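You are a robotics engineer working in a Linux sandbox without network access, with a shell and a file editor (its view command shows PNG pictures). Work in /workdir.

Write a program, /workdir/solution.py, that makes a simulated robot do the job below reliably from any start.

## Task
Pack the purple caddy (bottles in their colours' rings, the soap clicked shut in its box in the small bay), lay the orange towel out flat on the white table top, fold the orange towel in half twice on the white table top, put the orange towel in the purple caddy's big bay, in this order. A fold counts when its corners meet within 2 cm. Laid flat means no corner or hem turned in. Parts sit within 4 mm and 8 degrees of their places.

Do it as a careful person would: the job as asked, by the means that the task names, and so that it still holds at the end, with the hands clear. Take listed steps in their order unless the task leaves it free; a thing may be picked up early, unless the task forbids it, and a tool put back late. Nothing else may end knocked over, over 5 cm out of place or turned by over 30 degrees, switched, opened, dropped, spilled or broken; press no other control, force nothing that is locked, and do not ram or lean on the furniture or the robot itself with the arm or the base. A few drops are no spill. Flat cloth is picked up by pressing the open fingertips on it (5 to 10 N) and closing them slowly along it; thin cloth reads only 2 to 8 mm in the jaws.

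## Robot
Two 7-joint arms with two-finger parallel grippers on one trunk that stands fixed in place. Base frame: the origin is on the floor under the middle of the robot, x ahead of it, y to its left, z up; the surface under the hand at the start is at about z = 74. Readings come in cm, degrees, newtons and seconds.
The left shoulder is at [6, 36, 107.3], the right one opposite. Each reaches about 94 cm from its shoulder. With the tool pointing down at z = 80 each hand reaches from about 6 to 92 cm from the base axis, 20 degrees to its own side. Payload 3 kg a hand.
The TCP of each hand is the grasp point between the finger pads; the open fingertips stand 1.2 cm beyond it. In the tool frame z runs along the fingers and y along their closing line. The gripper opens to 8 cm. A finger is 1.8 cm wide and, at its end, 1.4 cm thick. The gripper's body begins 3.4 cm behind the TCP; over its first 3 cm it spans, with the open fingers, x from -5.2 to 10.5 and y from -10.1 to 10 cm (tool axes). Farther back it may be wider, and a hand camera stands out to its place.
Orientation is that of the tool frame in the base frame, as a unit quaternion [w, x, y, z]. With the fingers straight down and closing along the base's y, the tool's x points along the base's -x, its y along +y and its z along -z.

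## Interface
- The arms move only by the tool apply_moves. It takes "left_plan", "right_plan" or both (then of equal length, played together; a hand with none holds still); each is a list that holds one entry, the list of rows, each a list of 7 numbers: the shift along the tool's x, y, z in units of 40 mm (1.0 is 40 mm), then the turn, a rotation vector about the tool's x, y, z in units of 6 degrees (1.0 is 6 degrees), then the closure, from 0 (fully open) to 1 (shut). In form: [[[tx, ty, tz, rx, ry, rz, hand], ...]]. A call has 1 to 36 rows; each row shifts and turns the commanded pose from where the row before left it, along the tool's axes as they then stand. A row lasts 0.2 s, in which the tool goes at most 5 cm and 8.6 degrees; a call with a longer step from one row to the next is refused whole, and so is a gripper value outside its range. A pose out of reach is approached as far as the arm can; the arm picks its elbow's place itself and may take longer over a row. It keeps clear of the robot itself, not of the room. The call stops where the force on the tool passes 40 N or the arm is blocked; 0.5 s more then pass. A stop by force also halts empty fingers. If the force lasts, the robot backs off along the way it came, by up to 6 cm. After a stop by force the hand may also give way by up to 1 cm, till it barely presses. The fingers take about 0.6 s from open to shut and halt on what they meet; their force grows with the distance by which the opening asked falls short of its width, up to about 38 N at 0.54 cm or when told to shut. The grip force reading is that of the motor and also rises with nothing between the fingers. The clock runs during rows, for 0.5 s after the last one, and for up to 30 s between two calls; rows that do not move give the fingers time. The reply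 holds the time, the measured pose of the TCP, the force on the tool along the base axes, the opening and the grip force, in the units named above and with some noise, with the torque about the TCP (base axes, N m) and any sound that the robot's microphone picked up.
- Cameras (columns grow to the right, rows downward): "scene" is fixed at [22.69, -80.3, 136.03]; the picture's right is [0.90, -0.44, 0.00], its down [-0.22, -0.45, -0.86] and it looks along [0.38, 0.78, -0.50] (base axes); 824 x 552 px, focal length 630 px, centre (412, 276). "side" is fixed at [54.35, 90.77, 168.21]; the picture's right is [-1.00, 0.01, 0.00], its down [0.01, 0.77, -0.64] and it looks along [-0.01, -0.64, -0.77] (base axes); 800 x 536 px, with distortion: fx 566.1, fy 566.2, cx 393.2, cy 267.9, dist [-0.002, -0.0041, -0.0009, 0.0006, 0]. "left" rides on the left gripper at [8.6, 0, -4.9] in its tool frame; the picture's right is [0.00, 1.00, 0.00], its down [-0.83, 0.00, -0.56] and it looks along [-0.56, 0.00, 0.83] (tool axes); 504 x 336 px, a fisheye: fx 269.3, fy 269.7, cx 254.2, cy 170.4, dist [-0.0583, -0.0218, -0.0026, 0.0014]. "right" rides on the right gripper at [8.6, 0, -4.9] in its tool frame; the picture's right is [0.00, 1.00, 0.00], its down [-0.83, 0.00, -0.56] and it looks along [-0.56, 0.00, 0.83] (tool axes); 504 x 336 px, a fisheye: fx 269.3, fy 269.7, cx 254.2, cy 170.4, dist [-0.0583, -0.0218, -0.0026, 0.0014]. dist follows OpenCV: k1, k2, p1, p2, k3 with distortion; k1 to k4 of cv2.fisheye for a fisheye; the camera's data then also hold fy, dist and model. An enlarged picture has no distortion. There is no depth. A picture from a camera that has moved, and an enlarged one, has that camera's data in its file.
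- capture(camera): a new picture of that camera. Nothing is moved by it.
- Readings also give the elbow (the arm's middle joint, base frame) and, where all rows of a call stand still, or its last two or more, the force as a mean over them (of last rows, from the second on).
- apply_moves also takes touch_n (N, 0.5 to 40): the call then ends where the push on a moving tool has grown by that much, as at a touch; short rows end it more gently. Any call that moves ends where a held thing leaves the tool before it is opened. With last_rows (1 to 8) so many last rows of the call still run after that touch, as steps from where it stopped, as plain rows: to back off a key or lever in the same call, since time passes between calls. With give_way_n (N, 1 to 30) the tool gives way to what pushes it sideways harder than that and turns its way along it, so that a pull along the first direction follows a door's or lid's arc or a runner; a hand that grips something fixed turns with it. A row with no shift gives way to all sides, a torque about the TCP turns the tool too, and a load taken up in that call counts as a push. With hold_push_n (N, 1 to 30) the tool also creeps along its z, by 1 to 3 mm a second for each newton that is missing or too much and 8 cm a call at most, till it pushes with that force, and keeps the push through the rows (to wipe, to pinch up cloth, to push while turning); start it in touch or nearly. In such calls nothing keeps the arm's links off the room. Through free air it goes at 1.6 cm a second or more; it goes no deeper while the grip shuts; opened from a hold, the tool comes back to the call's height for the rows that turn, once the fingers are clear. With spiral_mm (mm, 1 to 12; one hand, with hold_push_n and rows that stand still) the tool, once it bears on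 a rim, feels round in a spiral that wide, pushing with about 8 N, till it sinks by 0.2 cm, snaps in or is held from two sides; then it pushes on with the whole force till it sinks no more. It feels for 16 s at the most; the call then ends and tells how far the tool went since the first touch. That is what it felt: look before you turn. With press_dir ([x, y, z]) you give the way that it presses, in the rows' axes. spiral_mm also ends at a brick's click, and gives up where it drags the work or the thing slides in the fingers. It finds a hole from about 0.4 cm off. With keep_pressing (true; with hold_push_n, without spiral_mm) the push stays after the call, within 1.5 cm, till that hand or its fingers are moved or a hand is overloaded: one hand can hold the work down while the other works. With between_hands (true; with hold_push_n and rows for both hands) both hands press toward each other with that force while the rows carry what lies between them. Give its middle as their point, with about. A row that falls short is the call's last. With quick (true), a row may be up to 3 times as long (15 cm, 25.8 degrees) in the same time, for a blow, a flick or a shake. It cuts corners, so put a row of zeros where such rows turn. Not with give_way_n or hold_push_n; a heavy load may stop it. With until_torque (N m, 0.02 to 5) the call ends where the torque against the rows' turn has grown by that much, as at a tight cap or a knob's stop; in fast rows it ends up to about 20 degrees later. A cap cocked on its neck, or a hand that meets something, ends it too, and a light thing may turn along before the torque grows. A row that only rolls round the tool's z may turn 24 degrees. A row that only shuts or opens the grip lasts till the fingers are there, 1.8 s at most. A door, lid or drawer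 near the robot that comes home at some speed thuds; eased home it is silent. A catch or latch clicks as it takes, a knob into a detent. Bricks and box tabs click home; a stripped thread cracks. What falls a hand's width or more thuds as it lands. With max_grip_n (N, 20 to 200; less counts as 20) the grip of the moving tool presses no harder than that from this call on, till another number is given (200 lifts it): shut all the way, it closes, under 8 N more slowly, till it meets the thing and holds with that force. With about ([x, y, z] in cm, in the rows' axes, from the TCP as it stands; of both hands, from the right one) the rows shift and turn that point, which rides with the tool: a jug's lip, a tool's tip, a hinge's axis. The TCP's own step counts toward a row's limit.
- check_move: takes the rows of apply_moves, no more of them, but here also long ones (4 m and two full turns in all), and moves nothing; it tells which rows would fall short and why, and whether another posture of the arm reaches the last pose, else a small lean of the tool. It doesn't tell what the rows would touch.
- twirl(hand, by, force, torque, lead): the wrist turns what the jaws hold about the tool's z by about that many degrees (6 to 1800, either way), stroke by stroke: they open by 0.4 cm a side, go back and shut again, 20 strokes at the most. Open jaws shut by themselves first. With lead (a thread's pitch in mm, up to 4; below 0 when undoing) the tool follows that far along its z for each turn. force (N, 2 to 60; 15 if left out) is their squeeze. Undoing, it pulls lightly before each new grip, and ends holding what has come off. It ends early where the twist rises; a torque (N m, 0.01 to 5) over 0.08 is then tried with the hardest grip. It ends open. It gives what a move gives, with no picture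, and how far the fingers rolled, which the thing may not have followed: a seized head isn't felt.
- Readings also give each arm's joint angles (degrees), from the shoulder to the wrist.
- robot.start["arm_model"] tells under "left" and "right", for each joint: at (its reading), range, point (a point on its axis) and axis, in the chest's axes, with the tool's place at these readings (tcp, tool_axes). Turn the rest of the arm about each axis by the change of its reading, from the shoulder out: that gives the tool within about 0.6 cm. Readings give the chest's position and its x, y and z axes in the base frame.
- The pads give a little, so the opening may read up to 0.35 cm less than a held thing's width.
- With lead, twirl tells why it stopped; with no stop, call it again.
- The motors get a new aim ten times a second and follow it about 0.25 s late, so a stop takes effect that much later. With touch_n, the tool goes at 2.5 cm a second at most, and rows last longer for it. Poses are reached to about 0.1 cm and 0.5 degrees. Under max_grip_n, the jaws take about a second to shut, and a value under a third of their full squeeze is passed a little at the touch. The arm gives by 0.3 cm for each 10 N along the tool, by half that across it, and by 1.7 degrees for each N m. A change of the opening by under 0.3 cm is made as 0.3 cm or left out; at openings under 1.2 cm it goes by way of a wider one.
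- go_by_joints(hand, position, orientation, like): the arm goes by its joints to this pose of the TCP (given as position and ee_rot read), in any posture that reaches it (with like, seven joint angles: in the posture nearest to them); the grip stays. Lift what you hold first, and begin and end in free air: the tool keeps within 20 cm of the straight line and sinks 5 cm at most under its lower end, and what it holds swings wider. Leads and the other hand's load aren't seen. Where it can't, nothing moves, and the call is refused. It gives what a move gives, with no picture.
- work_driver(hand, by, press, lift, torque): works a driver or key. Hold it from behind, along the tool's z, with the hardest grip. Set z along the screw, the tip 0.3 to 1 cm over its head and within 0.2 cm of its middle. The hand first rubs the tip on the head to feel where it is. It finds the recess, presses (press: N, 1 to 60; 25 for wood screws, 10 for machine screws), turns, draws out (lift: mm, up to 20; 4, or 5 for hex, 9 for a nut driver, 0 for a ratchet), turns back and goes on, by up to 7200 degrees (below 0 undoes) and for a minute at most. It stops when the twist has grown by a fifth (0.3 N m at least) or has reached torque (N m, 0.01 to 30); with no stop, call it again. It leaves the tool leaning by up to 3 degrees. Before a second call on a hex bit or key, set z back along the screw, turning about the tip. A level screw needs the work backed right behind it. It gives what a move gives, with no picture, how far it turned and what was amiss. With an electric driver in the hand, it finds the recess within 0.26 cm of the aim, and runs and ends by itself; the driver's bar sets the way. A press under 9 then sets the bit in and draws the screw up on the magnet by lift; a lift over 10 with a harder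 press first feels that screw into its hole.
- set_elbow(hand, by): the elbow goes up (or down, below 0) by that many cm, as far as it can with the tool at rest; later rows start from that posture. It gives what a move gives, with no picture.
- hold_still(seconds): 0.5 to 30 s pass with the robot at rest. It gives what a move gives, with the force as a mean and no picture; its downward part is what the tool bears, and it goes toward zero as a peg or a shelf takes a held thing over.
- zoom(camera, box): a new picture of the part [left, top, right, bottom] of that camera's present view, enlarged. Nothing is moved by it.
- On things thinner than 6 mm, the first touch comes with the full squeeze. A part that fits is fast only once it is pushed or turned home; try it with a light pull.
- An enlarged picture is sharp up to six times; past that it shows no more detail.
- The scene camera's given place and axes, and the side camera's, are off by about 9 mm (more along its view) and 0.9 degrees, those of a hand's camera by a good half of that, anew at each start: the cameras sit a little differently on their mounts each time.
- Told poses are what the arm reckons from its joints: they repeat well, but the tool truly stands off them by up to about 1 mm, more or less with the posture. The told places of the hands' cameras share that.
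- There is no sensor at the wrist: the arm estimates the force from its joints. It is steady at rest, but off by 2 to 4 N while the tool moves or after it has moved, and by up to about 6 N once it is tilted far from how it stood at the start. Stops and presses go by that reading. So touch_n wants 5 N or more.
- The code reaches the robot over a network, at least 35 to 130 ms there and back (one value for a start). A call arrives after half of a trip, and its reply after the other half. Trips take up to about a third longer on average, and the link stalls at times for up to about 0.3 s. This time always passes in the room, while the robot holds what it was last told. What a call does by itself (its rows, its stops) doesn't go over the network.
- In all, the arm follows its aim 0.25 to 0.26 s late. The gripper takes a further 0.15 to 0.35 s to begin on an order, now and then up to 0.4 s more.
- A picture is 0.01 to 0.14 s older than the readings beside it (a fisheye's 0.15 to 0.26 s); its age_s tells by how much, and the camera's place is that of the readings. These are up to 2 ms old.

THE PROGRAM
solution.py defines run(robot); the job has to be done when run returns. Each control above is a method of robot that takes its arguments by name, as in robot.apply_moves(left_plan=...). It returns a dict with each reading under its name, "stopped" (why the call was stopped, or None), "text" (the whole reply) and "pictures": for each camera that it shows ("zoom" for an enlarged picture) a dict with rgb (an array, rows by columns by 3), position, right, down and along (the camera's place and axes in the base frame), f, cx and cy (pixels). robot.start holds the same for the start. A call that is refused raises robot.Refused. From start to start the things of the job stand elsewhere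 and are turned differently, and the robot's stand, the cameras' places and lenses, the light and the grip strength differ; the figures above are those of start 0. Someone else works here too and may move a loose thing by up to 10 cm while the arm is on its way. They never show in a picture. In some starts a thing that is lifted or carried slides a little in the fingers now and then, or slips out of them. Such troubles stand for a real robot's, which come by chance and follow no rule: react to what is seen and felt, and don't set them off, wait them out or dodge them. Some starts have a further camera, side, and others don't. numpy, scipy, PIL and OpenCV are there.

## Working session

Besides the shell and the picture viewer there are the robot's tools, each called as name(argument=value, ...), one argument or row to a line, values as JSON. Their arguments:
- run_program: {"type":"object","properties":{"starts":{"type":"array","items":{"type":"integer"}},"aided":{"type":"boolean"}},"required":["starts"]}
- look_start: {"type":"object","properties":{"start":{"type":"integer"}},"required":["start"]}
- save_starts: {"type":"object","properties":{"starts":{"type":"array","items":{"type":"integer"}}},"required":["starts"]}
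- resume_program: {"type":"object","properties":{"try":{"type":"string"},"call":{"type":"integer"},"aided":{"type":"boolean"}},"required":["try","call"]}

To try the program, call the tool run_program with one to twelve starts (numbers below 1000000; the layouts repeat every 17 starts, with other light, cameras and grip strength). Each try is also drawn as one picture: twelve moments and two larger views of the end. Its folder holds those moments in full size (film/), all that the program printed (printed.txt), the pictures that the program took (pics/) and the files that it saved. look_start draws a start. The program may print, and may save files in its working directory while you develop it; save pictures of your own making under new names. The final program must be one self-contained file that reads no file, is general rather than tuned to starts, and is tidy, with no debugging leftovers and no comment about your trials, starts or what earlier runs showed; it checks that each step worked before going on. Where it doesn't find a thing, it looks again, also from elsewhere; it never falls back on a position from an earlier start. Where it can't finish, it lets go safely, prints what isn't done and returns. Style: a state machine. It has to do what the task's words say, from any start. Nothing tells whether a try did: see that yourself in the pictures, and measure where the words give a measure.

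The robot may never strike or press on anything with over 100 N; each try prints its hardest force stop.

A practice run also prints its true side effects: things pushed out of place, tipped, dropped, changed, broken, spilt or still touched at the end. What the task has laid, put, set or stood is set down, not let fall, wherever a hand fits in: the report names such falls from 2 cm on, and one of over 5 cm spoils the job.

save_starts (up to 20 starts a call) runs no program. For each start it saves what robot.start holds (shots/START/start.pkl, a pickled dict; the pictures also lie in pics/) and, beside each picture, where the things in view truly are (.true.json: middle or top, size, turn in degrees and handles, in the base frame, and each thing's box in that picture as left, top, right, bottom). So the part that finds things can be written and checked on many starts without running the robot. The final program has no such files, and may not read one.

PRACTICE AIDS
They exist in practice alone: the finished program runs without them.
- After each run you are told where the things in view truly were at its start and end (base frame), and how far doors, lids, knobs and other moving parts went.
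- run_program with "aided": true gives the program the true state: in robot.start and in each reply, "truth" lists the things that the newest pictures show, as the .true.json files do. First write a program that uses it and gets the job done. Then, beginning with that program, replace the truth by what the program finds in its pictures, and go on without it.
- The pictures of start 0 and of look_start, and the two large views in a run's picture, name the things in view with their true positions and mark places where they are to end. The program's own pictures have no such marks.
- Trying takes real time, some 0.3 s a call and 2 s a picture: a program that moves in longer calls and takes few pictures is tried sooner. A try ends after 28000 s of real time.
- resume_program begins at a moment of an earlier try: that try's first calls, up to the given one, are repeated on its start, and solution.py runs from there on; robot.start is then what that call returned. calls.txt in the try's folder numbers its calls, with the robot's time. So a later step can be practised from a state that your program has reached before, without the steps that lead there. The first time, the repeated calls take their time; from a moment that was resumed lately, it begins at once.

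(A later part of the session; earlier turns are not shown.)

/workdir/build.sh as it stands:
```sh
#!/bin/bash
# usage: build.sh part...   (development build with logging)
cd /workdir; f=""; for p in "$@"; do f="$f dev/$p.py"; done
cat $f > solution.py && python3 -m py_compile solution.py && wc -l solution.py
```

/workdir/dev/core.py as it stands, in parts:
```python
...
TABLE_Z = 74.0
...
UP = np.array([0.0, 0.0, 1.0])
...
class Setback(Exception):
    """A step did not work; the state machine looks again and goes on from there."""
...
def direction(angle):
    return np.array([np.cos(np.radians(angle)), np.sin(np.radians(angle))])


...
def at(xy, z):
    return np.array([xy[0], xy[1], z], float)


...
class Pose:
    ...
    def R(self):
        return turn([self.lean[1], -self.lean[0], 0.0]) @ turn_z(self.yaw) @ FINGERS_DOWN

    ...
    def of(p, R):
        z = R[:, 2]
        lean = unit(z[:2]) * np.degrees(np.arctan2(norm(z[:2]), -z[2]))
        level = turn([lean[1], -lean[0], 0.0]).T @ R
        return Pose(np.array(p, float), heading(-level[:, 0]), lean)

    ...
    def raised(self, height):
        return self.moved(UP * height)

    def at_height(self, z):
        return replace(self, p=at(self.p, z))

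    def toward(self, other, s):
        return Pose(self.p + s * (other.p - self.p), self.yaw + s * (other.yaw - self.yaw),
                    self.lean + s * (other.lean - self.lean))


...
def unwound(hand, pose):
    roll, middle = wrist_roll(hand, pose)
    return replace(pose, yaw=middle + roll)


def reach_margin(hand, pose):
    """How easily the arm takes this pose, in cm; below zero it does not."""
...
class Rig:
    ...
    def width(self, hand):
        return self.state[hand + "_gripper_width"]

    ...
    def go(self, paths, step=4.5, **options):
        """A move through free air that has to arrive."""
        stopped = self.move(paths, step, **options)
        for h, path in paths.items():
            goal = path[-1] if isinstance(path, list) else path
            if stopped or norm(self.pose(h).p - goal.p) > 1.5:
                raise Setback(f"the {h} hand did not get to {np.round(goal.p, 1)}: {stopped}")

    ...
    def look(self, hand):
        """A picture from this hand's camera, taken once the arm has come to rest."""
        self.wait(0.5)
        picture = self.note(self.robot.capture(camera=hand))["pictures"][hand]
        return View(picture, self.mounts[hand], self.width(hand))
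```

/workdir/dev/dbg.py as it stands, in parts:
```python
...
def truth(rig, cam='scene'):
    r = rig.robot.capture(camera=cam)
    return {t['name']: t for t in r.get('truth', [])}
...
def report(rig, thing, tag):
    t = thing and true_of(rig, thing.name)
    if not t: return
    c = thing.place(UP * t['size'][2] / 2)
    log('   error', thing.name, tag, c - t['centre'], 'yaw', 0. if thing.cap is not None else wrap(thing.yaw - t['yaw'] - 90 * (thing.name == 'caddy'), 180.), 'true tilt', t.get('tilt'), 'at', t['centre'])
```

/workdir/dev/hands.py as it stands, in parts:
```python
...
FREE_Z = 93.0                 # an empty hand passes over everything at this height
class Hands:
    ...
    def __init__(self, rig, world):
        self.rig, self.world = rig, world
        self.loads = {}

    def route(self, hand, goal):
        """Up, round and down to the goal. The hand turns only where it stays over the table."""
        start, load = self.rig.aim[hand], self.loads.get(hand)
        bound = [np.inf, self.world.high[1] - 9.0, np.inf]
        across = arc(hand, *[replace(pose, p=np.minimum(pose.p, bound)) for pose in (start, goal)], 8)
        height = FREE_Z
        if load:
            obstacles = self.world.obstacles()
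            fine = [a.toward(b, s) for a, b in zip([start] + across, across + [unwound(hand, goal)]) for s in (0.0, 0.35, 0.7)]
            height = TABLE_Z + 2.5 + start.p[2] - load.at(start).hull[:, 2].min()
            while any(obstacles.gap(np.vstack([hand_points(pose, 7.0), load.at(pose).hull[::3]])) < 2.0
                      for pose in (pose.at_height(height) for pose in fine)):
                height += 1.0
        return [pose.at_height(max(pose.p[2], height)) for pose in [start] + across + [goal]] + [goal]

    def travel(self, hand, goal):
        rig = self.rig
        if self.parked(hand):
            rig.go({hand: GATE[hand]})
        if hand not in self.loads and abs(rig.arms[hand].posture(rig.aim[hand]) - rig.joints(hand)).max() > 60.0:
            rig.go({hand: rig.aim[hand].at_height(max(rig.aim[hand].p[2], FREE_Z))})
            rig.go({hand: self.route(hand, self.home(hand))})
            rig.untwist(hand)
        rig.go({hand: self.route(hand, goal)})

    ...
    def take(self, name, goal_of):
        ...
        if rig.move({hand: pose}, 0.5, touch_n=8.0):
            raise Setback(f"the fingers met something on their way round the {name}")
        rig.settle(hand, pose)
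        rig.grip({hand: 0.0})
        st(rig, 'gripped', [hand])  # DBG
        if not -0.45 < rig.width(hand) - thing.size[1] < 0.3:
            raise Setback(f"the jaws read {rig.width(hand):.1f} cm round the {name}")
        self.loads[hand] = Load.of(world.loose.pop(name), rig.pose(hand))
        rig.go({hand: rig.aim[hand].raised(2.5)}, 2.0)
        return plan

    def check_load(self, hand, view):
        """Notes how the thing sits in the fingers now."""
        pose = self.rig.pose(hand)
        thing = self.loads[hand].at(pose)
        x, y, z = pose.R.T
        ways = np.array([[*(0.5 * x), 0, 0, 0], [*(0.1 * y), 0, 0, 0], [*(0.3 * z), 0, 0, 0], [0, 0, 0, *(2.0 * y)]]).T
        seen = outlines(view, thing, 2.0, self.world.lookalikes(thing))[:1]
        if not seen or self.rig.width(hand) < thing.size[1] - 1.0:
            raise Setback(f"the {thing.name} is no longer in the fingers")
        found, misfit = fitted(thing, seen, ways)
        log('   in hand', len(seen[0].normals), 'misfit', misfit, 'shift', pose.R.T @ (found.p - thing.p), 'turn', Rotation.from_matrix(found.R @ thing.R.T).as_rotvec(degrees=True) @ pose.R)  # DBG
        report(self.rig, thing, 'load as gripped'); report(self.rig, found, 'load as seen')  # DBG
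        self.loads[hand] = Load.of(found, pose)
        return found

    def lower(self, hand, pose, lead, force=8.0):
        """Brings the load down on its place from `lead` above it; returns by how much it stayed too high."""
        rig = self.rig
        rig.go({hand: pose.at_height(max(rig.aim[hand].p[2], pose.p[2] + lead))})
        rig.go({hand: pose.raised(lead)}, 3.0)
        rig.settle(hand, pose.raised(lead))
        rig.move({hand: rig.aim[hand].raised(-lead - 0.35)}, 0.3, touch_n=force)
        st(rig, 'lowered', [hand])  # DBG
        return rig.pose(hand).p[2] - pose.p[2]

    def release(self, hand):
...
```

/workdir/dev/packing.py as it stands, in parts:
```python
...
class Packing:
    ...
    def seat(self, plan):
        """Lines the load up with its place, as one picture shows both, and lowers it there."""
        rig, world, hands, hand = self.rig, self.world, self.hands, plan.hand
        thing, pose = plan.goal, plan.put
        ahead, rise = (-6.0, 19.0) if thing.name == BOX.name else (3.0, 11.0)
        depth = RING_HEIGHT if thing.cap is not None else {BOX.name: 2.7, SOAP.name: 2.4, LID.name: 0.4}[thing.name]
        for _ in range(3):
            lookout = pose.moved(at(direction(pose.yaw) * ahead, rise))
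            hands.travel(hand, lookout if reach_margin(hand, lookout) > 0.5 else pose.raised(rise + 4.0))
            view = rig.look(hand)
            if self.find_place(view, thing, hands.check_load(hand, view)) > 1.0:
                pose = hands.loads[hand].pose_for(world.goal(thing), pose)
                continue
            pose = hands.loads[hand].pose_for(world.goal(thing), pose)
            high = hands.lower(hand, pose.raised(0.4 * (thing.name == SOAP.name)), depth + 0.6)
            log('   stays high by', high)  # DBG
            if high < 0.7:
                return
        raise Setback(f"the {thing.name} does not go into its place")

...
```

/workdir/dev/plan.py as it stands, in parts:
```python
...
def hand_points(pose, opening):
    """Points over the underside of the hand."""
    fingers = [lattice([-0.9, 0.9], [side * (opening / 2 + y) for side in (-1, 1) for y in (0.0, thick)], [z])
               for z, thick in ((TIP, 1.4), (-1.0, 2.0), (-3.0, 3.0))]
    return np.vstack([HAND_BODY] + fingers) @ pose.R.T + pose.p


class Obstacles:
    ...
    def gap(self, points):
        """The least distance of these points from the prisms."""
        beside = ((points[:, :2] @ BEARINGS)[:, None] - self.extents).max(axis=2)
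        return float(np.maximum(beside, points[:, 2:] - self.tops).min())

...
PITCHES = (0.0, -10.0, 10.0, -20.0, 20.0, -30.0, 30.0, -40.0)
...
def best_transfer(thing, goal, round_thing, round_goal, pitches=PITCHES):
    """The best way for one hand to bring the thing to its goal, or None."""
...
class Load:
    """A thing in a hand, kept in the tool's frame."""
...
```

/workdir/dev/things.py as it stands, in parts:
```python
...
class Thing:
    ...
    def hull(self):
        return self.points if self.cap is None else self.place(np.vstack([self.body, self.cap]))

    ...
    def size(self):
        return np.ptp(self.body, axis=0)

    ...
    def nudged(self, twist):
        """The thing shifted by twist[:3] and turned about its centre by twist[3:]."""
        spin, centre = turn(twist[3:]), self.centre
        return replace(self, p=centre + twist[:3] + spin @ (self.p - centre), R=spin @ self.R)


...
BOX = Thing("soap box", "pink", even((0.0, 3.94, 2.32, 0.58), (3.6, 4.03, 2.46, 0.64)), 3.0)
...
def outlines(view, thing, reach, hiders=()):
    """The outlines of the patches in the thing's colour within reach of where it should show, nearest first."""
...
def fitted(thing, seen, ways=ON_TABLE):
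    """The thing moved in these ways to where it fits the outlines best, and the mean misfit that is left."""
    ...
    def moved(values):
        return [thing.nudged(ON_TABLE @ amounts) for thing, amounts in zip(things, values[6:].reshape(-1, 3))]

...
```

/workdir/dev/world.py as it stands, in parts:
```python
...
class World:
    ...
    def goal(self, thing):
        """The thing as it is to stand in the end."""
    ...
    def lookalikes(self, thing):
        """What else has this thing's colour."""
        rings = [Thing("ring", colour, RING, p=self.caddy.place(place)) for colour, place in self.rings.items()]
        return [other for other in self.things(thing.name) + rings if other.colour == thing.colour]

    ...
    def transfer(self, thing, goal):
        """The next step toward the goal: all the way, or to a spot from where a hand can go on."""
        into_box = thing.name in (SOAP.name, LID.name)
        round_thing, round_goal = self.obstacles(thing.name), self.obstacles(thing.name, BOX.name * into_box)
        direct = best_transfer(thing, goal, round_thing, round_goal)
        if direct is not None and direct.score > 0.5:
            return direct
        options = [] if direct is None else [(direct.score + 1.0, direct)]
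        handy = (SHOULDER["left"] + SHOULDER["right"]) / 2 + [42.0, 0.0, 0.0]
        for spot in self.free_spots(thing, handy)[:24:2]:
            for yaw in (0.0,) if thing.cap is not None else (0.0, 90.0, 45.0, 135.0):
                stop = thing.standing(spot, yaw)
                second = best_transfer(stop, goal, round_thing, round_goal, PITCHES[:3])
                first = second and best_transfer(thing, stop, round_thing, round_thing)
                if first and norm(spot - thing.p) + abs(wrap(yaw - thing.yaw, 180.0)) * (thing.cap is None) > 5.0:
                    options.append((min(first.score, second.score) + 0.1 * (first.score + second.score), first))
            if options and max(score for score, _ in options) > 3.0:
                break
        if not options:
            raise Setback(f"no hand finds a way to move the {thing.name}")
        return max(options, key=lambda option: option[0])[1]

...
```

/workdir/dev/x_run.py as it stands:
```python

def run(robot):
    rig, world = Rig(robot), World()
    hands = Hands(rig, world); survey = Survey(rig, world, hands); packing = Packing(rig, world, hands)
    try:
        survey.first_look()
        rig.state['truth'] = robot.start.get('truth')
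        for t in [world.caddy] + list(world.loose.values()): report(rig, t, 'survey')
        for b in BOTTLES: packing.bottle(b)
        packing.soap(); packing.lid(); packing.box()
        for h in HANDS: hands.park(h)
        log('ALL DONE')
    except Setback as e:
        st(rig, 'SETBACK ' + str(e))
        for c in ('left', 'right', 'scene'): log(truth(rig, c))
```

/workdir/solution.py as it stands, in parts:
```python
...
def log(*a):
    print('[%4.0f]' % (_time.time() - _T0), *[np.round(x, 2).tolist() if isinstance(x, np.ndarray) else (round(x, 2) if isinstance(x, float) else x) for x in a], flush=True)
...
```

```bash
cd /workdir && python3 - <<'E'
def sub(f,a,b,n=1):
    s=open(f).read(); assert a in s,(f,a); open(f,'w').write(s.replace(a,b))
s=open('dev/hands.py').read()
a=s.index('    def check_load'); b=s.index('    def lower')
s=s[:a]+'''    def check_load(self, hand, view):
        """Notes how the thing has slid in the fingers since it was last seen there; returns it as it hangs."""
        pose, load = self.rig.pose(hand), self.loads[hand]
        thing = load.at(pose)
        if self.rig.width(hand) < thing.size[1] - 1.0:
            raise Setback(f"the {thing.name} is no longer in the fingers")
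        before = self.looks.get(hand, load).at(pose)
        x, y, z = pose.R.T
        ways = np.array([[*(0.5 * x), 0, 0, 0], [*(0.3 * y), 0, 0, 0], [*(0.5 * z), 0, 0, 0], [0, 0, 0, *(2.0 * y)]]).T
        report(self.rig, thing, 'load as known')  # DBG
        for outline in outlines(view, before, 2.0, self.world.lookalikes(thing))[:1]:
            found, misfit = fitted(before, [outline], ways)
            change = abs(outline.misfit(found.points) - outline.misfit(before.points)).mean()
            log('   in hand', len(outline.normals), 'misfit', misfit, 'change', change, 'shift', pose.R.T @ (found.centre - before.centre), 'turn', Rotation.from_matrix(found.R @ before.R.T).as_rotvec(degrees=True) @ pose.R)  # DBG
            if hand not in self.looks:
                thing = thing.nudged(np.r_[y * (y @ (found.p - before.p)), np.zeros(3)])
            elif change > 0.08:
                thing = Load.of(thing, before).at(found)
                report(self.rig, thing, 'load after SLIDE')  # DBG
            else:
                break
            self.loads[hand], self.looks[hand] = Load.of(thing, pose), Load.of(found, pose)
        return thing

'''+s[b:]
s=s.replace('''        self.loads = {}
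''','''        self.loads = {}               # hand: the thing that it holds
        self.looks = {}               # hand: that thing as its camera showed it
''')
s=s.replace('''        rig.go({hand: rig.aim[hand].raised(2.5)}, 2.0)''','''        self.looks.pop(hand, None)
        self.check_load(hand, rig.look(hand))
        rig.go({hand: rig.aim[hand].raised(2.5)}, 2.0)''')
open('dev/hands.py','w').write(s)
sub('dev/packing.py','''        ahead, rise = (-6.0, 19.0) if thing.name == BOX.name else (3.0, 11.0)
''','''        sight = [3.0, 0.0, 17.0] if thing.cap is not None else [-6.0, 0.0, 21.0] if thing.name == BOX.name else [2.5, 0.0, 13.5]
''')
sub('dev/packing.py','''            lookout = pose.moved(at(direction(pose.yaw) * ahead, rise))
            hands.travel(hand, lookout if reach_margin(hand, lookout) > 0.5 else pose.raised(rise + 4.0))
''','''            lookout = replace(pose, p=world.goal(thing).p + UP * depth - pose.R @ sight)
            if reach_margin(hand, lookout) < 0.5:
                lookout = pose.at_height(lookout.p[2] + 4.0)
            hands.travel(hand, hands.clear_of_things(hand, [lookout], lookout.p[2])[0])
''')
sub('dev/hands.py','''        start, load = self.rig.aim[hand], self.loads.get(hand)
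''','''        start = self.rig.aim[hand]
''')
s=open('dev/hands.py').read()
a=s.index('        height = FREE_Z'); b=s.index('    def travel')
s=s[:a]+'''        height = FREE_Z
        if hand in self.loads:
            fine = [a.toward(b, s) for a, b in zip([start] + across, across + [unwound(hand, goal)]) for s in (0.0, 0.35, 0.7)]
            height = self.clear_of_things(hand, fine, TABLE_Z)[0].p[2]
        return [pose.at_height(max(pose.p[2], height)) for pose in [start] + across + [goal]] + [goal]

    def clear_of_things(self, hand, poses, height):
        """The poses at the least level, from that height on, at which the hand and its load clear everything."""
        obstacles = self.world.obstacles()
        while True:
            poses = [pose.at_height(height) for pose in poses]
            clouds = (np.vstack([hand_points(pose, 7.0), self.loads[hand].at(pose).hull[::3]]) for pose in poses)
            if all(cloud[:, 2].min() > TABLE_Z + 2.0 and obstacles.gap(cloud) > 2.0 for cloud in clouds):
                return poses
            height += 1.0

'''+s[b:]
open('dev/hands.py','w').write(s)
sub('dev/world.py','''        direct = best_transfer(thing, goal, round_thing, round_goal)''','''        direct = best_transfer(thing, goal, round_thing, round_goal, PITCHES[:5])''')
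sub('dev/x_run.py',"for c in ('left', 'right', 'scene'): log(truth(rig, c))","for c in ('left', 'right', 'scene'): log({k: (v.get('centre'), v.get('tilt'), v.get('yaw')) for k, v in truth(rig, c).items()})")
E
./build.sh core view things plan world hands survey packing dbg x_run; python3 /tmp/t4.py
```

```text
1234 solution.py
0  rede: l0(4.9)  gree: l10(4.6)  soap: l0(5.3)  lidd: l0(5.3)  soax: l0(5.3)  t0.4
1  rede: r10(4.4)  gree: r-10(4.8)  soap: l0(5.3)  lidd: l0(5.3)  soax: l10(3.4)  t0.4
2  rede: r20(2.8)  gree: r-10(4.2)  soap: l0(5.3)  lidd: l0(5.3)  soax: l10(2.6)  t0.4
3  rede: r0(5.4)  gree: r20(4.0)  soap: l0(5.4)  lidd: l-40(-0.8)[54. -2.] l0(5.4)  soax: l0(5.4)[54. -2.] r0(5.1)  t1.4
4  rede: r0(5.4)  gree: r-10(4.6)  soap: l0(5.3)  lidd: l0(5.3)  soax: l10(3.4)  t0.4
5  rede: r10(4.4)  gree: r-10(4.8)  soap: l0(5.4)  lidd: l0(5.3)  soax: l10(3.4)  t0.4
6  rede: l0(5.5)[50. -2.] r0(5.4)  gree: l20(3.6)  soap: l10(4.8)  lidd: l0(5.3)  soax: l0(5.0)  t0.8
7  rede: l20(4.2)  gree: l10(4.8)  soap: l0(5.4)  lidd: l0(5.3)  soax: l0(5.3)  t0.3
8  rede: l0(5.4)[44. -0.] r0(5.4)  gree: r-10(4.8)  soap: l0(5.3)  lidd: l0(5.3)  soax: l10(3.5)  t0.9
9  rede: l10(4.3)  gree: l10(4.8)  soap: l0(5.4)  lidd: l0(5.3)  soax: l0(5.3)  t0.3
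10  rede: r0(5.2)  gree: r-20(2.7)  soap: r0(5.4)  lidd: l0(5.3)  soax: r0(2.2)  t0.4
11  rede: r-10(4.8)  gree: r-10(4.2)  soap: l0(4.9)  lidd: l0(4.9)  soax: r0(3.5)  t0.5
12  rede: r0(5.4)  gree: r20(4.0)  soap: l0(5.4)  lidd: l0(3.0)  soax: l10(3.5)  t0.4
13  rede: r0(5.4)  gree: r10(4.6)  soap: l0(5.3)  lidd: l0(5.3)  soax: l10(3.4)  t0.4
14  rede: r-10(4.6)  gree: l20(3.8)  soap: l0(5.3)  lidd: l0(5.3)  soax: l0(3.6)  t0.4
15  rede: r20(4.0)  gree: r20(0.6)  soap: l0(5.4)  lidd: l0(5.4)  soax: r10(0.7)  t0.3
16  rede: l0(5.5)[68. -0.] r-10(4.8)  gree: r-20(2.7)  soap: l0(5.3)  lidd: l0(5.3)  soax: r0(3.9)  t0.8
```

run_program(
  starts=[1,2,4,5,6,7,10,15],
  aided=true,
)

```text
start 1: the program ran to its end; ended at 280 s after 163 calls; force stops 0; side effects: none; picture: runs/025_start1/film.png
truly, at the start (base frame, cm): soap box middle [63.3, 25.2, 75.8], turned 122.0 degrees; soap bar middle [78.8, 27.1, 75.7], turned 25.0 degrees; shampoo bottle middle [42.2, 25.0, 79.5], turned 119.0 degrees; rinse bottle middle [53.7, 26.7, 79.5], turned -72.0 degrees; soap box lid middle [44.3, 13.5, 75.3], turned 47.0 degrees; orange towel middle [59.1, -8.5, 76.2], its own corners [[54.5, 3.9, 74.4], [60.7, -8.2, 74.3], [68.2, -21.4, 74.4], [54.5, -0.7, 77.3]], 26% lying open; white table top top [68.5, -7.5, 74.0], turned -90.0 degrees; purple caddy's big bay top [61.4, -40.0, 74.5], turned -90.0 degrees; bath caddy middle [58.0, -40.0, 76.9], turned -90.0 degrees; floor fan vanes middle [68.8, 61.9, 99.0], turned to 0.0 degrees (shut 0.0, open 180.0)
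truly, at the end (base frame, cm): soap box middle [41.7, -34.1, 76.3], turned 90.0 degrees; soap bar middle [41.3, -34.0, 77.4], turned -90.0 degrees; shampoo bottle middle [41.5, -41.9, 80.0], turned 97.0 degrees; rinse bottle middle [41.7, -48.0, 80.0], turned -98.0 degrees; soap box lid middle [41.7, -34.1, 78.9], turned 90.0 degrees; orange towel middle [59.1, -8.5, 76.2], its own corners [[54.5, 3.9, 74.4], [60.7, -8.2, 74.3], [68.2, -21.4, 74.4], [54.5, -0.7, 77.3]], 26% lying open; white table top top [68.5, -7.5, 74.0], turned -90.0 degrees; purple caddy's big bay top [61.4, -40.0, 74.5], turned -90.0 degrees
truly, parts that move: floor fan vanes turns from 0 (shut) to 180 (open) degrees: 0 at the start, 0 to 0 on the way, 0 at the end

start 2: the program ran to its end; ended at 136 s after 76 calls; force stops 0; side effects: none; picture: runs/025_start2/film.png
truly, at the start (base frame, cm): soap box middle [51.4, 34.9, 75.8], turned -12.0 degrees; soap bar middle [73.1, 25.6, 75.7], turned -133.0 degrees; shampoo bottle middle [43.6, 25.5, 79.5], turned 110.0 degrees; rinse bottle middle [31.4, 27.0, 79.5], turned 14.0 degrees; soap box lid middle [62.9, 23.7, 75.3], turned -96.0 degrees; orange towel middle [56.9, 0.7, 76.5], its own corners [[52.0, 12.7, 74.8], [57.7, 1.5, 74.3], [64.4, -11.9, 74.3], [52.9, 8.1, 78.4]], 23% lying open; white table top top [63.5, -2.5, 74.0], turned -90.0 degrees; purple caddy's big bay top [56.4, -35.0, 74.5], turned -90.0 degrees; bath caddy middle [53.0, -35.0, 76.9], turned -90.0 degrees; floor fan vanes middle [63.8, 66.8, 99.0], turned to 0.0 degrees (shut 0.0, open 180.0)
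truly, at the end (base frame, cm): soap box middle [54.7, 40.5, 75.8], turned -64.0 degrees; soap bar middle [73.1, 25.6, 75.7], turned -133.0 degrees; shampoo bottle middle [48.7, 30.1, 76.0], turned 149.0 degrees; rinse bottle middle [36.8, -43.1, 80.0], turned -21.0 degrees; soap box lid middle [62.9, 23.7, 75.3], turned -96.0 degrees; orange towel middle [56.9, 0.7, 76.5], its own corners [[52.0, 12.7, 74.8], [57.7, 1.5, 74.3], [64.4, -11.9, 74.3], [52.9, 8.1, 78.4]], 23% lying open; white table top top [63.5, -2.5, 74.0], turned -90.0 degrees; purple caddy's big bay top [56.4, -35.0, 74.5], turned -90.0 degrees
truly, parts that move: floor fan vanes turns from 0 (shut) to 180 (open) degrees: 0 at the start, 0 to 0 on the way, 0 at the end

start 4: the program ran to its end; ended at 142 s after 77 calls; force stops 0; side effects: none; picture: runs/025_start4/film.png
truly, at the start (base frame, cm): soap box middle [52.9, 30.5, 75.8], turned -3.0 degrees; soap bar middle [49.6, 18.1, 75.7], turned 48.0 degrees; shampoo bottle middle [42.7, 28.8, 79.5], turned -7.0 degrees; rinse bottle middle [40.2, 13.9, 79.5], turned -143.0 degrees; soap box lid middle [69.7, 23.2, 75.3], turned 7.0 degrees; orange towel middle [60.4, -3.1, 76.7], its own corners [[58.3, 9.2, 74.8], [62.1, -1.6, 74.3], [66.6, -15.4, 74.4], [55.4, -2.2, 74.3]], 22% lying open; white table top top [68.5, -7.5, 74.0], turned -90.0 degrees; purple caddy's big bay top [61.4, -40.0, 74.5], turned -90.0 degrees; bath caddy middle [58.0, -40.0, 76.9], turned -90.0 degrees; floor fan vanes middle [68.8, 61.9, 99.0], turned to 0.0 degrees (shut 0.0, open 180.0)
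truly, at the end (base frame, cm): soap box middle [52.9, 30.5, 75.8], turned -3.0 degrees; soap bar middle [49.6, 18.1, 75.7], turned 48.0 degrees; shampoo bottle middle [42.7, 28.9, 79.5], turned -1.0 degrees; rinse bottle middle [41.6, -48.1, 80.0], turned 151.0 degrees; soap box lid middle [69.7, 23.2, 75.3], turned 7.0 degrees; orange towel middle [60.4, -3.1, 76.7], its own corners [[58.3, 9.2, 74.8], [62.1, -1.6, 74.3], [66.6, -15.4, 74.4], [55.4, -2.2, 74.3]], 22% lying open; white table top top [68.5, -7.5, 74.0], turned -90.0 degrees; purple caddy's big bay top [61.4, -40.0, 74.5], turned -90.0 degrees; floor fan vanes middle [68.8, 61.9, 99.0], turned to 0.0 degrees (shut 0.0, open 180.0)
truly, parts that move: floor fan vanes turns from 0 (shut) to 180 (open) degrees: 0 at the start, 0 to 0 on the way, 0 at the end

start 5: the program ran to its end; ended at 109 s after 54 calls; force stops 0; side effects: none; picture: runs/025_start5/film.png
truly, at the start (base frame, cm): soap box middle [69.3, 21.7, 75.8], turned 90.0 degrees; soap bar middle [61.0, 14.1, 75.7], turned -91.0 degrees; shampoo bottle middle [41.7, 6.3, 79.5], turned -10.0 degrees; rinse bottle middle [38.8, 29.7, 79.5], turned -16.0 degrees; soap box lid middle [51.7, 22.7, 75.3], turned 36.0 degrees; orange towel middle [60.8, -7.5, 76.6], its own corners [[51.1, 0.3, 75.5], [61.6, -6.1, 74.3], [72.2, -17.5, 74.3], [54.9, -2.5, 78.8]], 21% lying open; white table top top [68.5, -7.5, 74.0], turned -90.0 degrees; purple caddy's big bay top [61.4, -40.0, 74.5], turned -90.0 degrees; bath caddy middle [58.0, -40.0, 76.9], turned -90.0 degrees; floor fan vanes middle [68.8, 61.8, 99.0], turned to 0.0 degrees (shut 0.0, open 180.0)
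truly, at the end (base frame, cm): soap box middle [69.3, 21.7, 75.8], turned 90.0 degrees; soap bar middle [61.0, 14.1, 75.7], turned -91.0 degrees; shampoo bottle middle [41.7, 6.3, 79.5], turned -10.0 degrees; rinse bottle middle [59.1, -48.8, 76.5], turned 94.0 degrees; soap box lid middle [51.7, 22.7, 75.3], turned 36.0 degrees; orange towel middle [60.8, -7.5, 76.6], its own corners [[51.1, 0.3, 75.5], [61.6, -6.1, 74.3], [72.2, -17.5, 74.3], [54.9, -2.5, 78.8]], 21% lying open; purple caddy's big bay top [61.2, -40.0, 74.5], turned -90.0 degrees; bath caddy middle [57.9, -40.0, 76.9], turned -90.0 degrees
truly, parts that move: floor fan vanes turns from 0 (shut) to 180 (open) degrees: 0 at the start, 0 to 0 on the way, 0 at the end

start 6: the program ran to its end; ended at 260 s after 161 calls; force stops 0; side effects: none; picture: runs/025_start6/film.png
truly, at the start (base frame, cm): soap box middle [67.6, 23.7, 75.8], turned -76.0 degrees; soap bar middle [82.2, 33.5, 75.7], turned -1.0 degrees; shampoo bottle middle [75.3, 25.9, 79.5], turned 147.0 degrees; rinse bottle middle [52.7, 39.6, 79.5], turned -130.0 degrees; soap box lid middle [58.0, 23.7, 75.3], turned -180.0 degrees; orange towel middle [62.5, 0.9, 76.4], its own corners [[56.3, 12.2, 75.8], [63.2, 1.4, 74.3], [71.8, -10.8, 74.4], [57.4, 8.7, 78.6]], 24% lying open; white table top top [78.5, 2.5, 74.0], turned -90.0 degrees; purple caddy's big bay top [71.4, -30.0, 74.5], turned -90.0 degrees; bath caddy middle [68.0, -30.0, 76.9], turned -90.0 degrees
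truly, at the end (base frame, cm): soap box middle [68.0, 23.8, 75.8], turned -76.0 degrees; soap bar middle [67.9, 23.8, 76.9], turned -76.0 degrees; shampoo bottle middle [51.4, -31.8, 80.0], turned 135.0 degrees; rinse bottle middle [51.6, -38.2, 80.0], turned 152.0 degrees; soap box lid middle [66.7, 24.1, 78.6], turned 98.0 degrees; orange towel middle [62.5, 0.9, 76.4], its own corners [[56.3, 12.2, 75.8], [63.2, 1.4, 74.3], [71.8, -10.8, 74.4], [57.4, 8.7, 78.6]], 24% lying open; white table top top [78.5, 2.5, 74.0], turned -90.0 degrees; purple caddy's big bay top [71.4, -30.0, 74.5], turned -90.0 degrees
truly, parts that move: floor fan vanes turns from 0 (shut) to 180 (open) degrees: 0 at the start, 0 to 0 on the way, 0 at the end

start 7: the program ran to its end; ended at 247 s after 151 calls; force stops 0; side effects: none; picture: runs/025_start7/film.png
truly, at the start (base frame, cm): soap box middle [57.4, 41.7, 75.8], turned 176.0 degrees; soap bar middle [45.6, 30.6, 75.7], turned 112.0 degrees; shampoo bottle middle [78.8, 31.9, 79.5], turned 22.0 degrees; rinse bottle middle [48.1, 41.6, 79.5], turned -152.0 degrees; soap box lid middle [66.5, 29.2, 75.3], turned -180.0 degrees; orange towel middle [64.8, 7.5, 76.5], its own corners [[63.0, 19.5, 75.7], [66.1, 8.2, 74.4], [68.5, -7.4, 74.4], [56.9, 11.0, 74.9]], 23% lying open; white table top top [73.5, 7.5, 74.0], turned -90.0 degrees; purple caddy's big bay top [66.4, -25.0, 74.5], turned -90.0 degrees; bath caddy middle [63.0, -25.0, 76.9], turned -90.0 degrees
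truly, at the end (base frame, cm): soap box middle [46.7, -18.4, 76.3], turned 90.0 degrees; soap bar middle [47.0, -18.6, 77.4], turned 91.0 degrees; shampoo bottle middle [46.7, -26.5, 80.0], turned -33.0 degrees; rinse bottle middle [46.7, -32.8, 80.0], turned 143.0 degrees; soap box lid middle [46.8, -18.5, 79.0], turned 90.0 degrees; orange towel middle [64.8, 7.5, 76.5], its own corners [[63.0, 19.5, 75.7], [66.1, 8.2, 74.4], [68.5, -7.4, 74.4], [56.9, 11.0, 74.9]], 23% lying open; white table top top [73.5, 7.5, 74.0], turned -90.0 degrees; purple caddy's big bay top [66.5, -24.8, 74.5], turned -90.0 degrees
truly, parts that move: floor fan vanes turns from 0 (shut) to 180 (open) degrees: 0 at the start, 0 to 0 on the way, 0 at the end

start 10: the program ran to its end; ended at 178 s after 104 calls; force stops 0; side effects: bc soap is still touched; picture: runs/025_start10/film.png
truly, at the start (base frame, cm): soap box middle [36.3, 16.4, 75.8], turned 89.0 degrees; soap bar middle [48.9, 10.4, 75.7], turned -120.0 degrees; shampoo bottle middle [27.6, 19.6, 79.5], turned 165.0 degrees; rinse bottle middle [61.0, 9.2, 79.5], turned -73.0 degrees; soap box lid middle [33.1, 4.7, 75.3], turned -167.0 degrees; orange towel middle [50.8, -20.5, 76.6], its own corners [[43.9, -11.3, 74.8], [51.8, -19.5, 74.3], [60.9, -31.7, 74.3], [45.8, -13.0, 78.8]], 22% lying open; white table top top [58.5, -17.5, 74.0], turned -90.0 degrees; purple caddy's big bay top [51.4, -50.0, 74.5], turned -90.0 degrees; bath caddy middle [48.0, -50.0, 76.9], turned -90.0 degrees; floor fan vanes middle [58.8, 51.9, 99.0], turned to 0.0 degrees (shut 0.0, open 180.0)
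truly, at the end (base frame, cm): soap box middle [36.3, 17.2, 76.7], turned 89.0 degrees; soap bar middle [36.8, 18.8, 78.7], turned -91.0 degrees; shampoo bottle middle [31.6, -51.8, 80.0], turned -126.0 degrees; rinse bottle middle [31.5, -58.2, 80.0], turned -163.0 degrees; soap box lid middle [33.1, 4.7, 75.3], turned -167.0 degrees; orange towel middle [50.8, -20.5, 76.6], its own corners [[43.9, -11.3, 74.8], [51.8, -19.5, 74.3], [60.9, -31.7, 74.3], [45.8, -13.0, 78.8]], 22% lying open; white table top top [58.5, -17.5, 74.0], turned -90.0 degrees; purple caddy's big bay top [51.4, -50.0, 74.5], turned -90.0 degrees; floor fan vanes middle [58.8, 51.9, 99.0], turned to 0.0 degrees (shut 0.0, open 180.0)
truly, parts that move: floor fan vanes turns from 0 (shut) to 180 (open) degrees: 0 at the start, 0 to 0 on the way, 0 at the end

start 15: the program ran to its end; ended at 301 s after 180 calls; force stops 0; side effects: bc lid is still touched; picture: runs/025_start15/film.png
truly, at the start (base frame, cm): soap box middle [51.3, 28.7, 75.8], turned -12.0 degrees; soap bar middle [67.0, 23.4, 75.7], turned 162.0 degrees; shampoo bottle middle [27.6, 28.4, 79.5], turned 68.0 degrees; rinse bottle middle [29.6, 18.4, 79.5], turned -133.0 degrees; soap box lid middle [57.6, 16.2, 75.3], turned -97.0 degrees; orange towel middle [46.7, -7.3, 76.3], its own corners [[46.5, 5.0, 75.7], [47.6, -6.4, 74.3], [49.7, -22.5, 75.0], [46.2, 2.1, 77.8]], 25% lying open; white table top top [58.5, -7.5, 74.0], turned -90.0 degrees; purple caddy's big bay top [51.4, -40.0, 74.5], turned -90.0 degrees; floor fan vanes middle [58.8, 61.8, 99.0], turned to 0.0 degrees (shut 0.0, open 180.0); bath caddy middle [48.0, -40.0, 76.9], turned -90.0 degrees
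truly, at the end (base frame, cm): soap box middle [31.7, -33.7, 96.1], turned -90.0 degrees; soap bar middle [31.4, -33.7, 97.2], turned 90.0 degrees; shampoo bottle middle [31.5, -42.0, 80.0], turned -49.0 degrees; rinse bottle middle [31.7, -48.3, 80.0], turned -156.0 degrees; soap box lid middle [31.7, -33.7, 98.7], turned -90.0 degrees; orange towel middle [46.7, -7.3, 76.3], its own corners [[46.5, 5.0, 75.7], [47.6, -6.4, 74.3], [49.7, -22.5, 75.0], [46.2, 2.1, 77.8]], 25% lying open; white table top top [58.5, -7.5, 74.0], turned -90.0 degrees; purple caddy's big bay top [51.4, -40.0, 74.5], turned -90.0 degrees; bath caddy middle [48.0, -40.0, 76.9], turned -90.0 degrees; floor fan vanes middle [58.8, 61.8, 99.0], turned to 0.0 degrees (shut 0.0, open 180.0)
truly, parts that move: floor fan vanes turns from 0 (shut) to 180 (open) degrees: 0 at the start, 0 to 0 on the way, 0 at the end
```

```bash
cd /workdir && for s in 2 4 5 6 10; do echo == $s; sed -n '/take /,$p' runs/025_start$s/log.txt | grep -v "as known\|by ring\|before the grip" | tail -n 12 | cut -c1-250; done
```

```text
== 2
[  77]    in hand 21 misfit 0.01 change 0.02 shift [-0.18, -0.03, 0.44] turn [-0.0, 1.24, -0.0]
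[  86]    ring [-0.1, -0.3, 0.0] 0.94
[  92] lowered 114.3 r [36.82, -43.1, 82.75] F[0.2, -2.8, 0.5] w3.89 J[-14, 0, -2, 162, 33, 33, -152]  stopped in row 11 (right hand): the force on the tool changed by as much as was asked; the
[  92]    stays high by 0.02
[  97] take green bottle right pitch -10.0 score 4.33 [43.61, 25.45, 82.15] 9.56 -> [36.86, -37.11, 82.65] 45.0
[ 102]    follow green bottle whole 1.0 misfit 0.02 moved [0.18, 0.14, 0.0]
[ 107] gripped 132.1 r [43.83, 25.53, 82.17] F[0.0, -1.0, 0.2] w3.89 J[46, 54, 15, 74, -6, 60, 50]  None
[ 109]    in hand 19 misfit 0.01 change 0.04 shift [-0.01, -0.05, 0.21] turn [-0.0, -0.81, -0.0]
[ 111] SETBACK the right hand did not get to [ 41.  -32.9  93.1]: stopped in row 4 (right hand): the held thing left the tool; the commanded pose is now the measured one 135.7 l [18.14, 70.09, 109.85] F[-0.1, -1.4, -1.6] w8.0 J[-61, -35, -9, 148, -5,
[ 112] {'soap box': ([54.7, 40.5, 75.8], 0, -64.0), 'soap bar': ([73.1, 25.6, 75.7], 0, -133.0), 'shampoo bottle': ([48.5, 30.2, 76.0], 90, 149.0), 'rinse bottle': ([36.8, -43.1, 80.0], 0, -21.0), 'soap box lid': ([62.9, 23.7, 75.3], 0, -96.0), 'oran
[ 113] {'soap box': ([54.7, 40.5, 75.8], 0, -64.0), 'soap bar': ([73.1, 25.6, 75.7], 0, -133.0), 'shampoo bottle': ([48.6, 30.2, 76.0], 90, 149.0), 'rinse bottle': ([36.8, -43.1, 80.0], 0, -21.0), 'soap box lid': ([62.9, 23.7, 75.3], 0, -96.0), 'oran
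[ 114] {'soap box': ([54.7, 40.5, 75.8], 0, -64.0), 'soap bar': ([73.1, 25.6, 75.7], 0, -133.0), 'shampoo bottle': ([48.7, 30.1, 76.0], 90, 149.0), 'rinse bottle': ([36.8, -43.1, 80.0], 0, -21.0), 'soap box lid': ([62.9, 23.7, 75.3], 0, -96.0), 'oran
== 4
[ 111]    in hand 21 misfit 0.01 change 0.07 shift [0.08, -0.05, -0.49] turn [0.0, 1.18, -0.0]
[ 111]    ring [-0.25, 0.05, 0.0] 0.98
[ 118] lowered 119.7 r [41.59, -48.08, 82.6] F[-1.1, -1.7, 1.2] w3.89 J[-13, 4, -6, 160, 1, 16, -50]  stopped in row 11 (right hand): the force on the tool changed by as much as was asked; the
[ 118]    stays high by 0.01
[ 122] take green bottle right pitch 10.0 score 4.58 [42.63, 28.87, 82.15] 99.64 -> [41.47, -41.92, 82.65] -75.0
[ 128]    follow green bottle whole 1.0 misfit 0.05 moved [-0.01, -0.11, 0.0]
[ 132] gripped 138.1 r [42.61, 28.75, 82.07] F[-2.3, -2.1, 0.1] w3.93 J[43, 52, 21, 84, -14, 40, -34]  None
[ 134]    in hand 22 misfit 0.01 change 0.09 shift [-0.32, 0.12, 0.96] turn [0.0, -0.7, 0.0]
[ 136] SETBACK the right hand did not get to [ 41.5 -41.9  94.1]: stopped in row 4 (right hand): the held thing left the tool; the commanded pose is now the measured one 141.9 l [18.0, 70.02, 109.96] F[0.9, 0.0, -0.2] w7.99 J[-52, -36, -17, 147, -11,
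[ 138] {'soap box': ([52.9, 30.5, 75.8], 0, -3.0), 'soap bar': ([49.6, 18.1, 75.7], 0, 48.0), 'shampoo bottle': ([42.7, 28.9, 79.5], 0, -1.0), 'rinse bottle': ([41.6, -48.1, 80.0], 0, 151.0), 'soap box lid': ([69.7, 23.2, 75.3], 0, 7.0), 'orange towe
[ 139] {'soap box': ([52.9, 30.5, 75.8], 0, -3.0), 'soap bar': ([49.6, 18.1, 75.7], 0, 48.0), 'shampoo bottle': ([42.7, 28.9, 79.5], 0, -1.0), 'rinse bottle': ([41.6, -48.1, 80.0], 0, 151.0), 'soap box lid': ([69.7, 23.2, 75.3], 0, 7.0), 'orange towe
[ 140] {'soap box': ([52.9, 30.5, 75.8], 0, -3.0), 'soap bar': ([49.6, 18.1, 75.7], 0, 48.0), 'shampoo bottle': ([42.7, 28.9, 79.5], 0, -1.0), 'rinse bottle': ([41.6, -48.1, 80.0], 0, 151.0), 'soap box lid': ([69.7, 23.2, 75.3], 0, 7.0), 'orange towe
== 5
[  73] take red bottle right pitch 10.0 score 4.25 [38.61, 29.83, 82.15] 151.14 -> [41.78, -48.07, 82.65] 30.0
[  89]    follow red bottle whole 1.0 misfit 0.08 moved [0.18, -0.14, 0.0]
[  94] gripped 101.6 r [38.82, 29.64, 82.19] F[1.2, 1.5, 1.1] w3.89 J[44, 54, 24, 78, -12, 51, -85]  None
[  96]    in hand 23 misfit 0.01 change 0.04 shift [-0.38, 0.07, 0.55] turn [0.0, 3.93, -0.0]
[ 103] SETBACK the right hand did not get to [ 41.8 -48.1  94.1]: stopped in row 22 (right hand): the held thing left the tool; the commanded pose is now the measured one 108.8 l [18.07, 70.05, 110.05] F[0.4, 1.8, -0.4] w8.0 J[-60, -35, -9, 148, -6, 
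[ 105] {'soap box': ([69.3, 21.7, 75.8], 0, 90.0), 'soap bar': ([61.0, 14.1, 75.7], 0, -91.0), 'shampoo bottle': ([41.7, 6.3, 79.5], 0, -10.0), 'rinse bottle': ([54.8, -43.7, 76.5], 90, -56.0), 'soap box lid': ([51.7, 22.7, 75.3], 0, 36.0), 'orange t
[ 106] {'soap box': ([69.3, 21.7, 75.8], 0, 90.0), 'soap bar': ([61.0, 14.1, 75.7], 0, -91.0), 'shampoo bottle': ([41.7, 6.3, 79.5], 0, -10.0), 'rinse bottle': ([56.9, -46.7, 76.5], 90, 124.0), 'soap box lid': ([51.7, 22.7, 75.3], 0, 36.0), 'orange t
[ 106] {'soap box': ([69.3, 21.7, 75.8], 0, 90.0), 'soap bar': ([61.0, 14.1, 75.7], 0, -91.0), 'shampoo bottle': ([41.7, 6.3, 79.5], 0, -10.0), 'rinse bottle': ([58.4, -48.2, 76.5], 90, 105.0), 'soap box lid': ([51.7, 22.7, 75.3], 0, 36.0), 'orange t
== 6
[ 232]    stays high by 0.39
[ 235]    placed lid 48 0.19 [-0.32, 0.12, 0.0] 0.98
[ 235]    error lid placed [0.07, 0.06, -0.4] yaw 1.64 true tilt 7 at [67.5, 24.0, 78.9]
[ 235]    error lid goal [0.39, -0.06, -0.4] yaw 0.66 true tilt 7 at [67.5, 24.0, 78.9]
[ 239] pressed 253.9 l [68.0, 23.87, 81.43] F[-0.8, 0.6, 2.6] w0.94 J[-13, 39, 25, 107, -25, 39, -48]  stopped in row 14 (left hand): the force on the tool changed by as much as was asked; the 
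[ 240] take soap box left pitch 0.0 score 5.24 [67.89, 23.94, 78.5] -75.34 -> [51.48, -23.56, 79.0] -89.89
[ 244]    follow soap box whole 1.0 misfit 0.19 moved [-1.0, 0.13, 0.0]
[ 244]    follow soap box whole 1.0 misfit 0.2 moved [-1.01, 0.15, 0.0]
[ 244] SETBACK the soap box is not where it was 259.7 l [67.79, 24.03, 86.19] F[-0.9, 0.8, -0.5] w8.01 J[-14, 33, 27, 109, -21, 43, -51] r [17.93, -69.92, 109.97] F[-0.1, 0.4, -1.7] w8.01 J[-52, -36, -16, 148, -10, 68, -32]  None
[ 245] {'soap box': ([68.0, 23.8, 75.8], 0, -76.0), 'soap bar': ([67.9, 23.8, 76.9], 0, -76.0), 'shampoo bottle': ([51.4, -31.8, 80.0], 0, 135.0), 'rinse bottle': ([51.6, -38.2, 80.0], 0, 152.0), 'soap box lid': ([66.7, 24.1, 78.6], 28, 98.0), 'orang
[ 245] {'soap box': ([68.0, 23.8, 75.8], 0, -76.0), 'soap bar': ([67.9, 23.8, 76.9], 0, -76.0), 'shampoo bottle': ([51.4, -31.8, 80.0], 0, 135.0), 'rinse bottle': ([51.6, -38.2, 80.0], 0, 152.0), 'soap box lid': ([66.7, 24.1, 78.6], 28, 98.0), 'orang
[ 246] {'soap box': ([68.0, 23.8, 75.8], 0, -76.0), 'soap bar': ([67.9, 23.8, 76.9], 0, -76.0), 'shampoo bottle': ([51.4, -31.8, 80.0], 0, 135.0), 'rinse bottle': ([51.6, -38.2, 80.0], 0, 152.0), 'soap box lid': ([66.7, 24.1, 78.6], 28, 98.0), 'orang
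== 10
[ 152] take soap right pitch 0.0 score 5.39 [49.0, 10.44, 77.25] 60.34 -> [36.38, 16.44, 78.45] 89.18
[ 157]    follow soap whole 1.0 misfit 0.11 moved [-0.18, -0.08, 0.0]
[ 161] gripped 168.7 r [48.8, 10.33, 77.29] F[0.6, -1.1, -1.5] w3.55 J[31, 42, 17, 107, -20, 34, -1]  None
[ 163]    in hand 21 misfit 0.05 change 0.02 shift [0.03, 0.03, -0.08] turn [-0.0, -2.17, -0.0]
[ 170]    in hand 18 misfit 0.08 change 0.49 shift [1.78, -0.05, -3.09] turn [0.0, -0.73, -0.0]
[ 170]    error soap load after SLIDE [-0.07, -1.9, 3.01] yaw 1.08 true tilt 0 at [36.8, 19.1, 89.5]
[ 170]    follow soap box whole 1.0 misfit 0.1 moved [-0.13, -0.04, 0.0]
[ 170]    error soap box as target [-0.05, -0.0, 0.0] yaw -0.25 true tilt 0 at [36.3, 16.4, 75.8]
[ 173] SETBACK the right hand did not get to [36.3 18.1 78.8]: None 177.9 l [18.05, 70.03, 110.0] F[-0.5, -0.2, -0.4] w8.0 J[-32, -42, -33, 147, -23, 72, -20] r [36.71, 18.46, 80.21] F[-0.4, -3.2, 28.0] w3.55 J[37, 39, 24, 109, -25, 36, -12]  None
[ 176] {'soap box': ([36.3, 17.2, 76.7], 15, 89.0), 'soap bar': ([36.7, 18.8, 78.7], 11, -91.0), 'shampoo bottle': ([31.6, -51.8, 80.0], 0, -126.0), 'rinse bottle': ([31.5, -58.2, 80.0], 0, -163.0), 'soap box lid': ([33.1, 4.7, 75.3], 0, -167.0), 'or
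[ 177] {'soap box': ([36.3, 17.2, 76.7], 15, 89.0), 'soap bar': ([36.8, 18.8, 78.7], 11, -91.0), 'shampoo bottle': ([31.6, -51.8, 80.0], 0, -126.0), 'rinse bottle': ([31.5, -58.2, 80.0], 0, -163.0), 'soap box lid': ([33.1, 4.7, 75.3], 0, -167.0), 'or
[ 177] {'soap box': ([36.3, 17.2, 76.7], 15, 89.0), 'soap bar': ([36.8, 18.8, 78.7], 11, -91.0), 'shampoo bottle': ([31.6, -51.8, 80.0], 0, -126.0), 'rinse bottle': ([31.5, -58.2, 80.0], 0, -163.0), 'soap box lid': ([33.1, 4.7, 75.3], 0, -167.0), 'or
```

```bash
cd /workdir && tail -n 14 runs/025_start4/calls.txt | cut -c1-200; tail -n 9 runs/025_start2/calls.txt | cut -c1-200;  tail -n 9 runs/025_start5/calls.txt | cut -c1-200; grep -h "gripped\|take " runs/025_start{1,6,7,10,15}/log.txt | cut -c1-140 | grep -A1 bottle | grep -v "^--"
```

```text
64 130.8 s hold_still
65 130.9 s capture
66 132.4 s apply_moves
67 135.2 s apply_moves
68 136.1 s apply_moves
69 136.9 s apply_moves
70 138.1 s apply_moves
71 139.2 s hold_still
72 139.4 s capture
73 140.5 s apply_moves
74 141.9 s apply_moves
75 142.0 s capture
76 142.1 s capture
77 142.3 s capture
68 130.4 s apply_moves
69 132.1 s apply_moves
70 133.1 s hold_still
71 133.2 s capture
72 134.2 s apply_moves
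73 135.7 s apply_moves
74 135.7 s capture
75 135.8 s capture
76 135.8 s capture
46 99.9 s apply_moves
47 101.6 s apply_moves
48 102.7 s hold_still
49 102.8 s capture
50 103.9 s apply_moves
51 108.8 s apply_moves
52 108.9 s capture
53 109.0 s capture
54 109.1 s capture
[  74] take red bottle right pitch 10.0 score 4.5 [53.67, 26.59, 82.15] 55.89 -> [41.81, -48.01, 82.65] 30.0
[  96] gripped 104.5 r [53.86, 26.81, 82.23] F[-1.0, 0.7, 3.4] w3.89 J[41, 59, 18, 69, -20, 45, 6]  None
[ 117] take green bottle right pitch -10.0 score 4.77 [42.09, 24.88, 82.15] 67.81 -> [41.49, -41.91, 82.65] 45.0
[ 127] gripped 138.5 r [42.25, 25.09, 82.15] F[-0.2, -0.7, 1.6] w3.92 J[42, 56, 26, 73, -26, 67, 4]  None
[  71] take red bottle left pitch 0.0 score 5.46 [52.57, 39.76, 82.15] -42.49 -> [49.29, -7.59, 82.15] -90.0
[  83] gripped 92.0 l [52.73, 39.5, 82.09] F[0.9, 0.4, 0.6] w3.95 J[-32, 17, 25, 143, -18, 23, -34]  None
[ 101] take red bottle right pitch 0.0 score 5.45 [49.29, -7.62, 82.17] 74.67 -> [51.84, -38.08, 82.65] 45.0
[ 117] gripped 130.4 r [49.4, -7.39, 82.17] F[0.7, 0.7, -2.7] w3.95 J[5, 24, 26, 132, -22, 28, -26]  None
[ 135] take green bottle left pitch 20.0 score 3.47 [75.38, 25.73, 82.15] -47.97 -> [51.76, -31.93, 82.65] -60.0
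[ 150] gripped 167.5 l [75.35, 25.94, 82.14] F[1.0, 1.0, -1.3] w3.92 J[-16, 44, 24, 102, -4, 23, -44]  None
[  63] take red bottle left pitch 20.0 score 4.23 [48.07, 41.56, 82.15] -23.28 -> [46.79, -33.1, 82.65] -90.0
[  77] gripped 93.0 l [48.05, 41.85, 82.16] F[-0.1, 0.4, 1.3] w3.91 J[-21, 13, 21, 149, 85, 3, -109]  None
[ 100] take green bottle left pitch 10.0 score 4.82 [79.05, 31.82, 82.15] -49.85 -> [46.41, -26.8, 82.65] -105.0
[ 112] gripped 129.0 l [78.83, 31.82, 82.18] F[-0.9, 0.3, 1.6] w3.91 J[-12, 48, 17, 88, -7, 39, -46]  None
[  74] take red bottle right pitch 0.0 score 5.15 [61.25, 9.29, 82.15] 90.5 -> [31.68, -57.92, 82.65] 0.0
[  96] gripped 101.6 r [60.95, 9.27, 82.15] F[0.1, -0.1, 0.0] w3.9 J[26, 48, 16, 86, -16, 48, -42]  None
[ 118] take green bottle right pitch -20.0 score 2.66 [27.55, 19.66, 82.15] -23.3 -> [31.48, -51.92, 82.65] 45.0
[ 128] gripped 136.3 r [27.64, 19.67, 82.12] F[1.4, 1.2, -0.5] w3.9 J[37, 35, 29, 116, 7, 34, 79]  None
[  77] take red bottle right pitch 20.0 score 4.02 [29.43, 18.44, 82.15] 142.47 -> [31.81, -48.08, 82.65] 120.0
[  99] gripped 101.2 r [29.65, 18.43, 82.17] F[-1.0, -1.8, -0.1] w3.92 J[42, 32, 22, 120, 17, 29, -97]  None
[ 122] take green bottle left pitch -30.0 score 3.43 [27.54, 28.52, 82.15] -18.69 -> [38.6, 12.4, 82.15] -90.0
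[ 137] gripped 142.7 l [27.64, 28.49, 82.18] F[-0.8, -0.7, -0.5] w3.92 J[-16, -2, 36, 166, 2, 46, -1]  None
[ 155] take green bottle right pitch -20.0 score 2.76 [38.68, 12.39, 82.33] 90.86 -> [31.75, -42.08, 82.65] 45.0
[ 171] gripped 180.3 r [38.72, 12.59, 82.35] F[0.4, -1.3, -3.1] w3.88 J[17, 50, 50, 101, -48, 73, -3]  None
```

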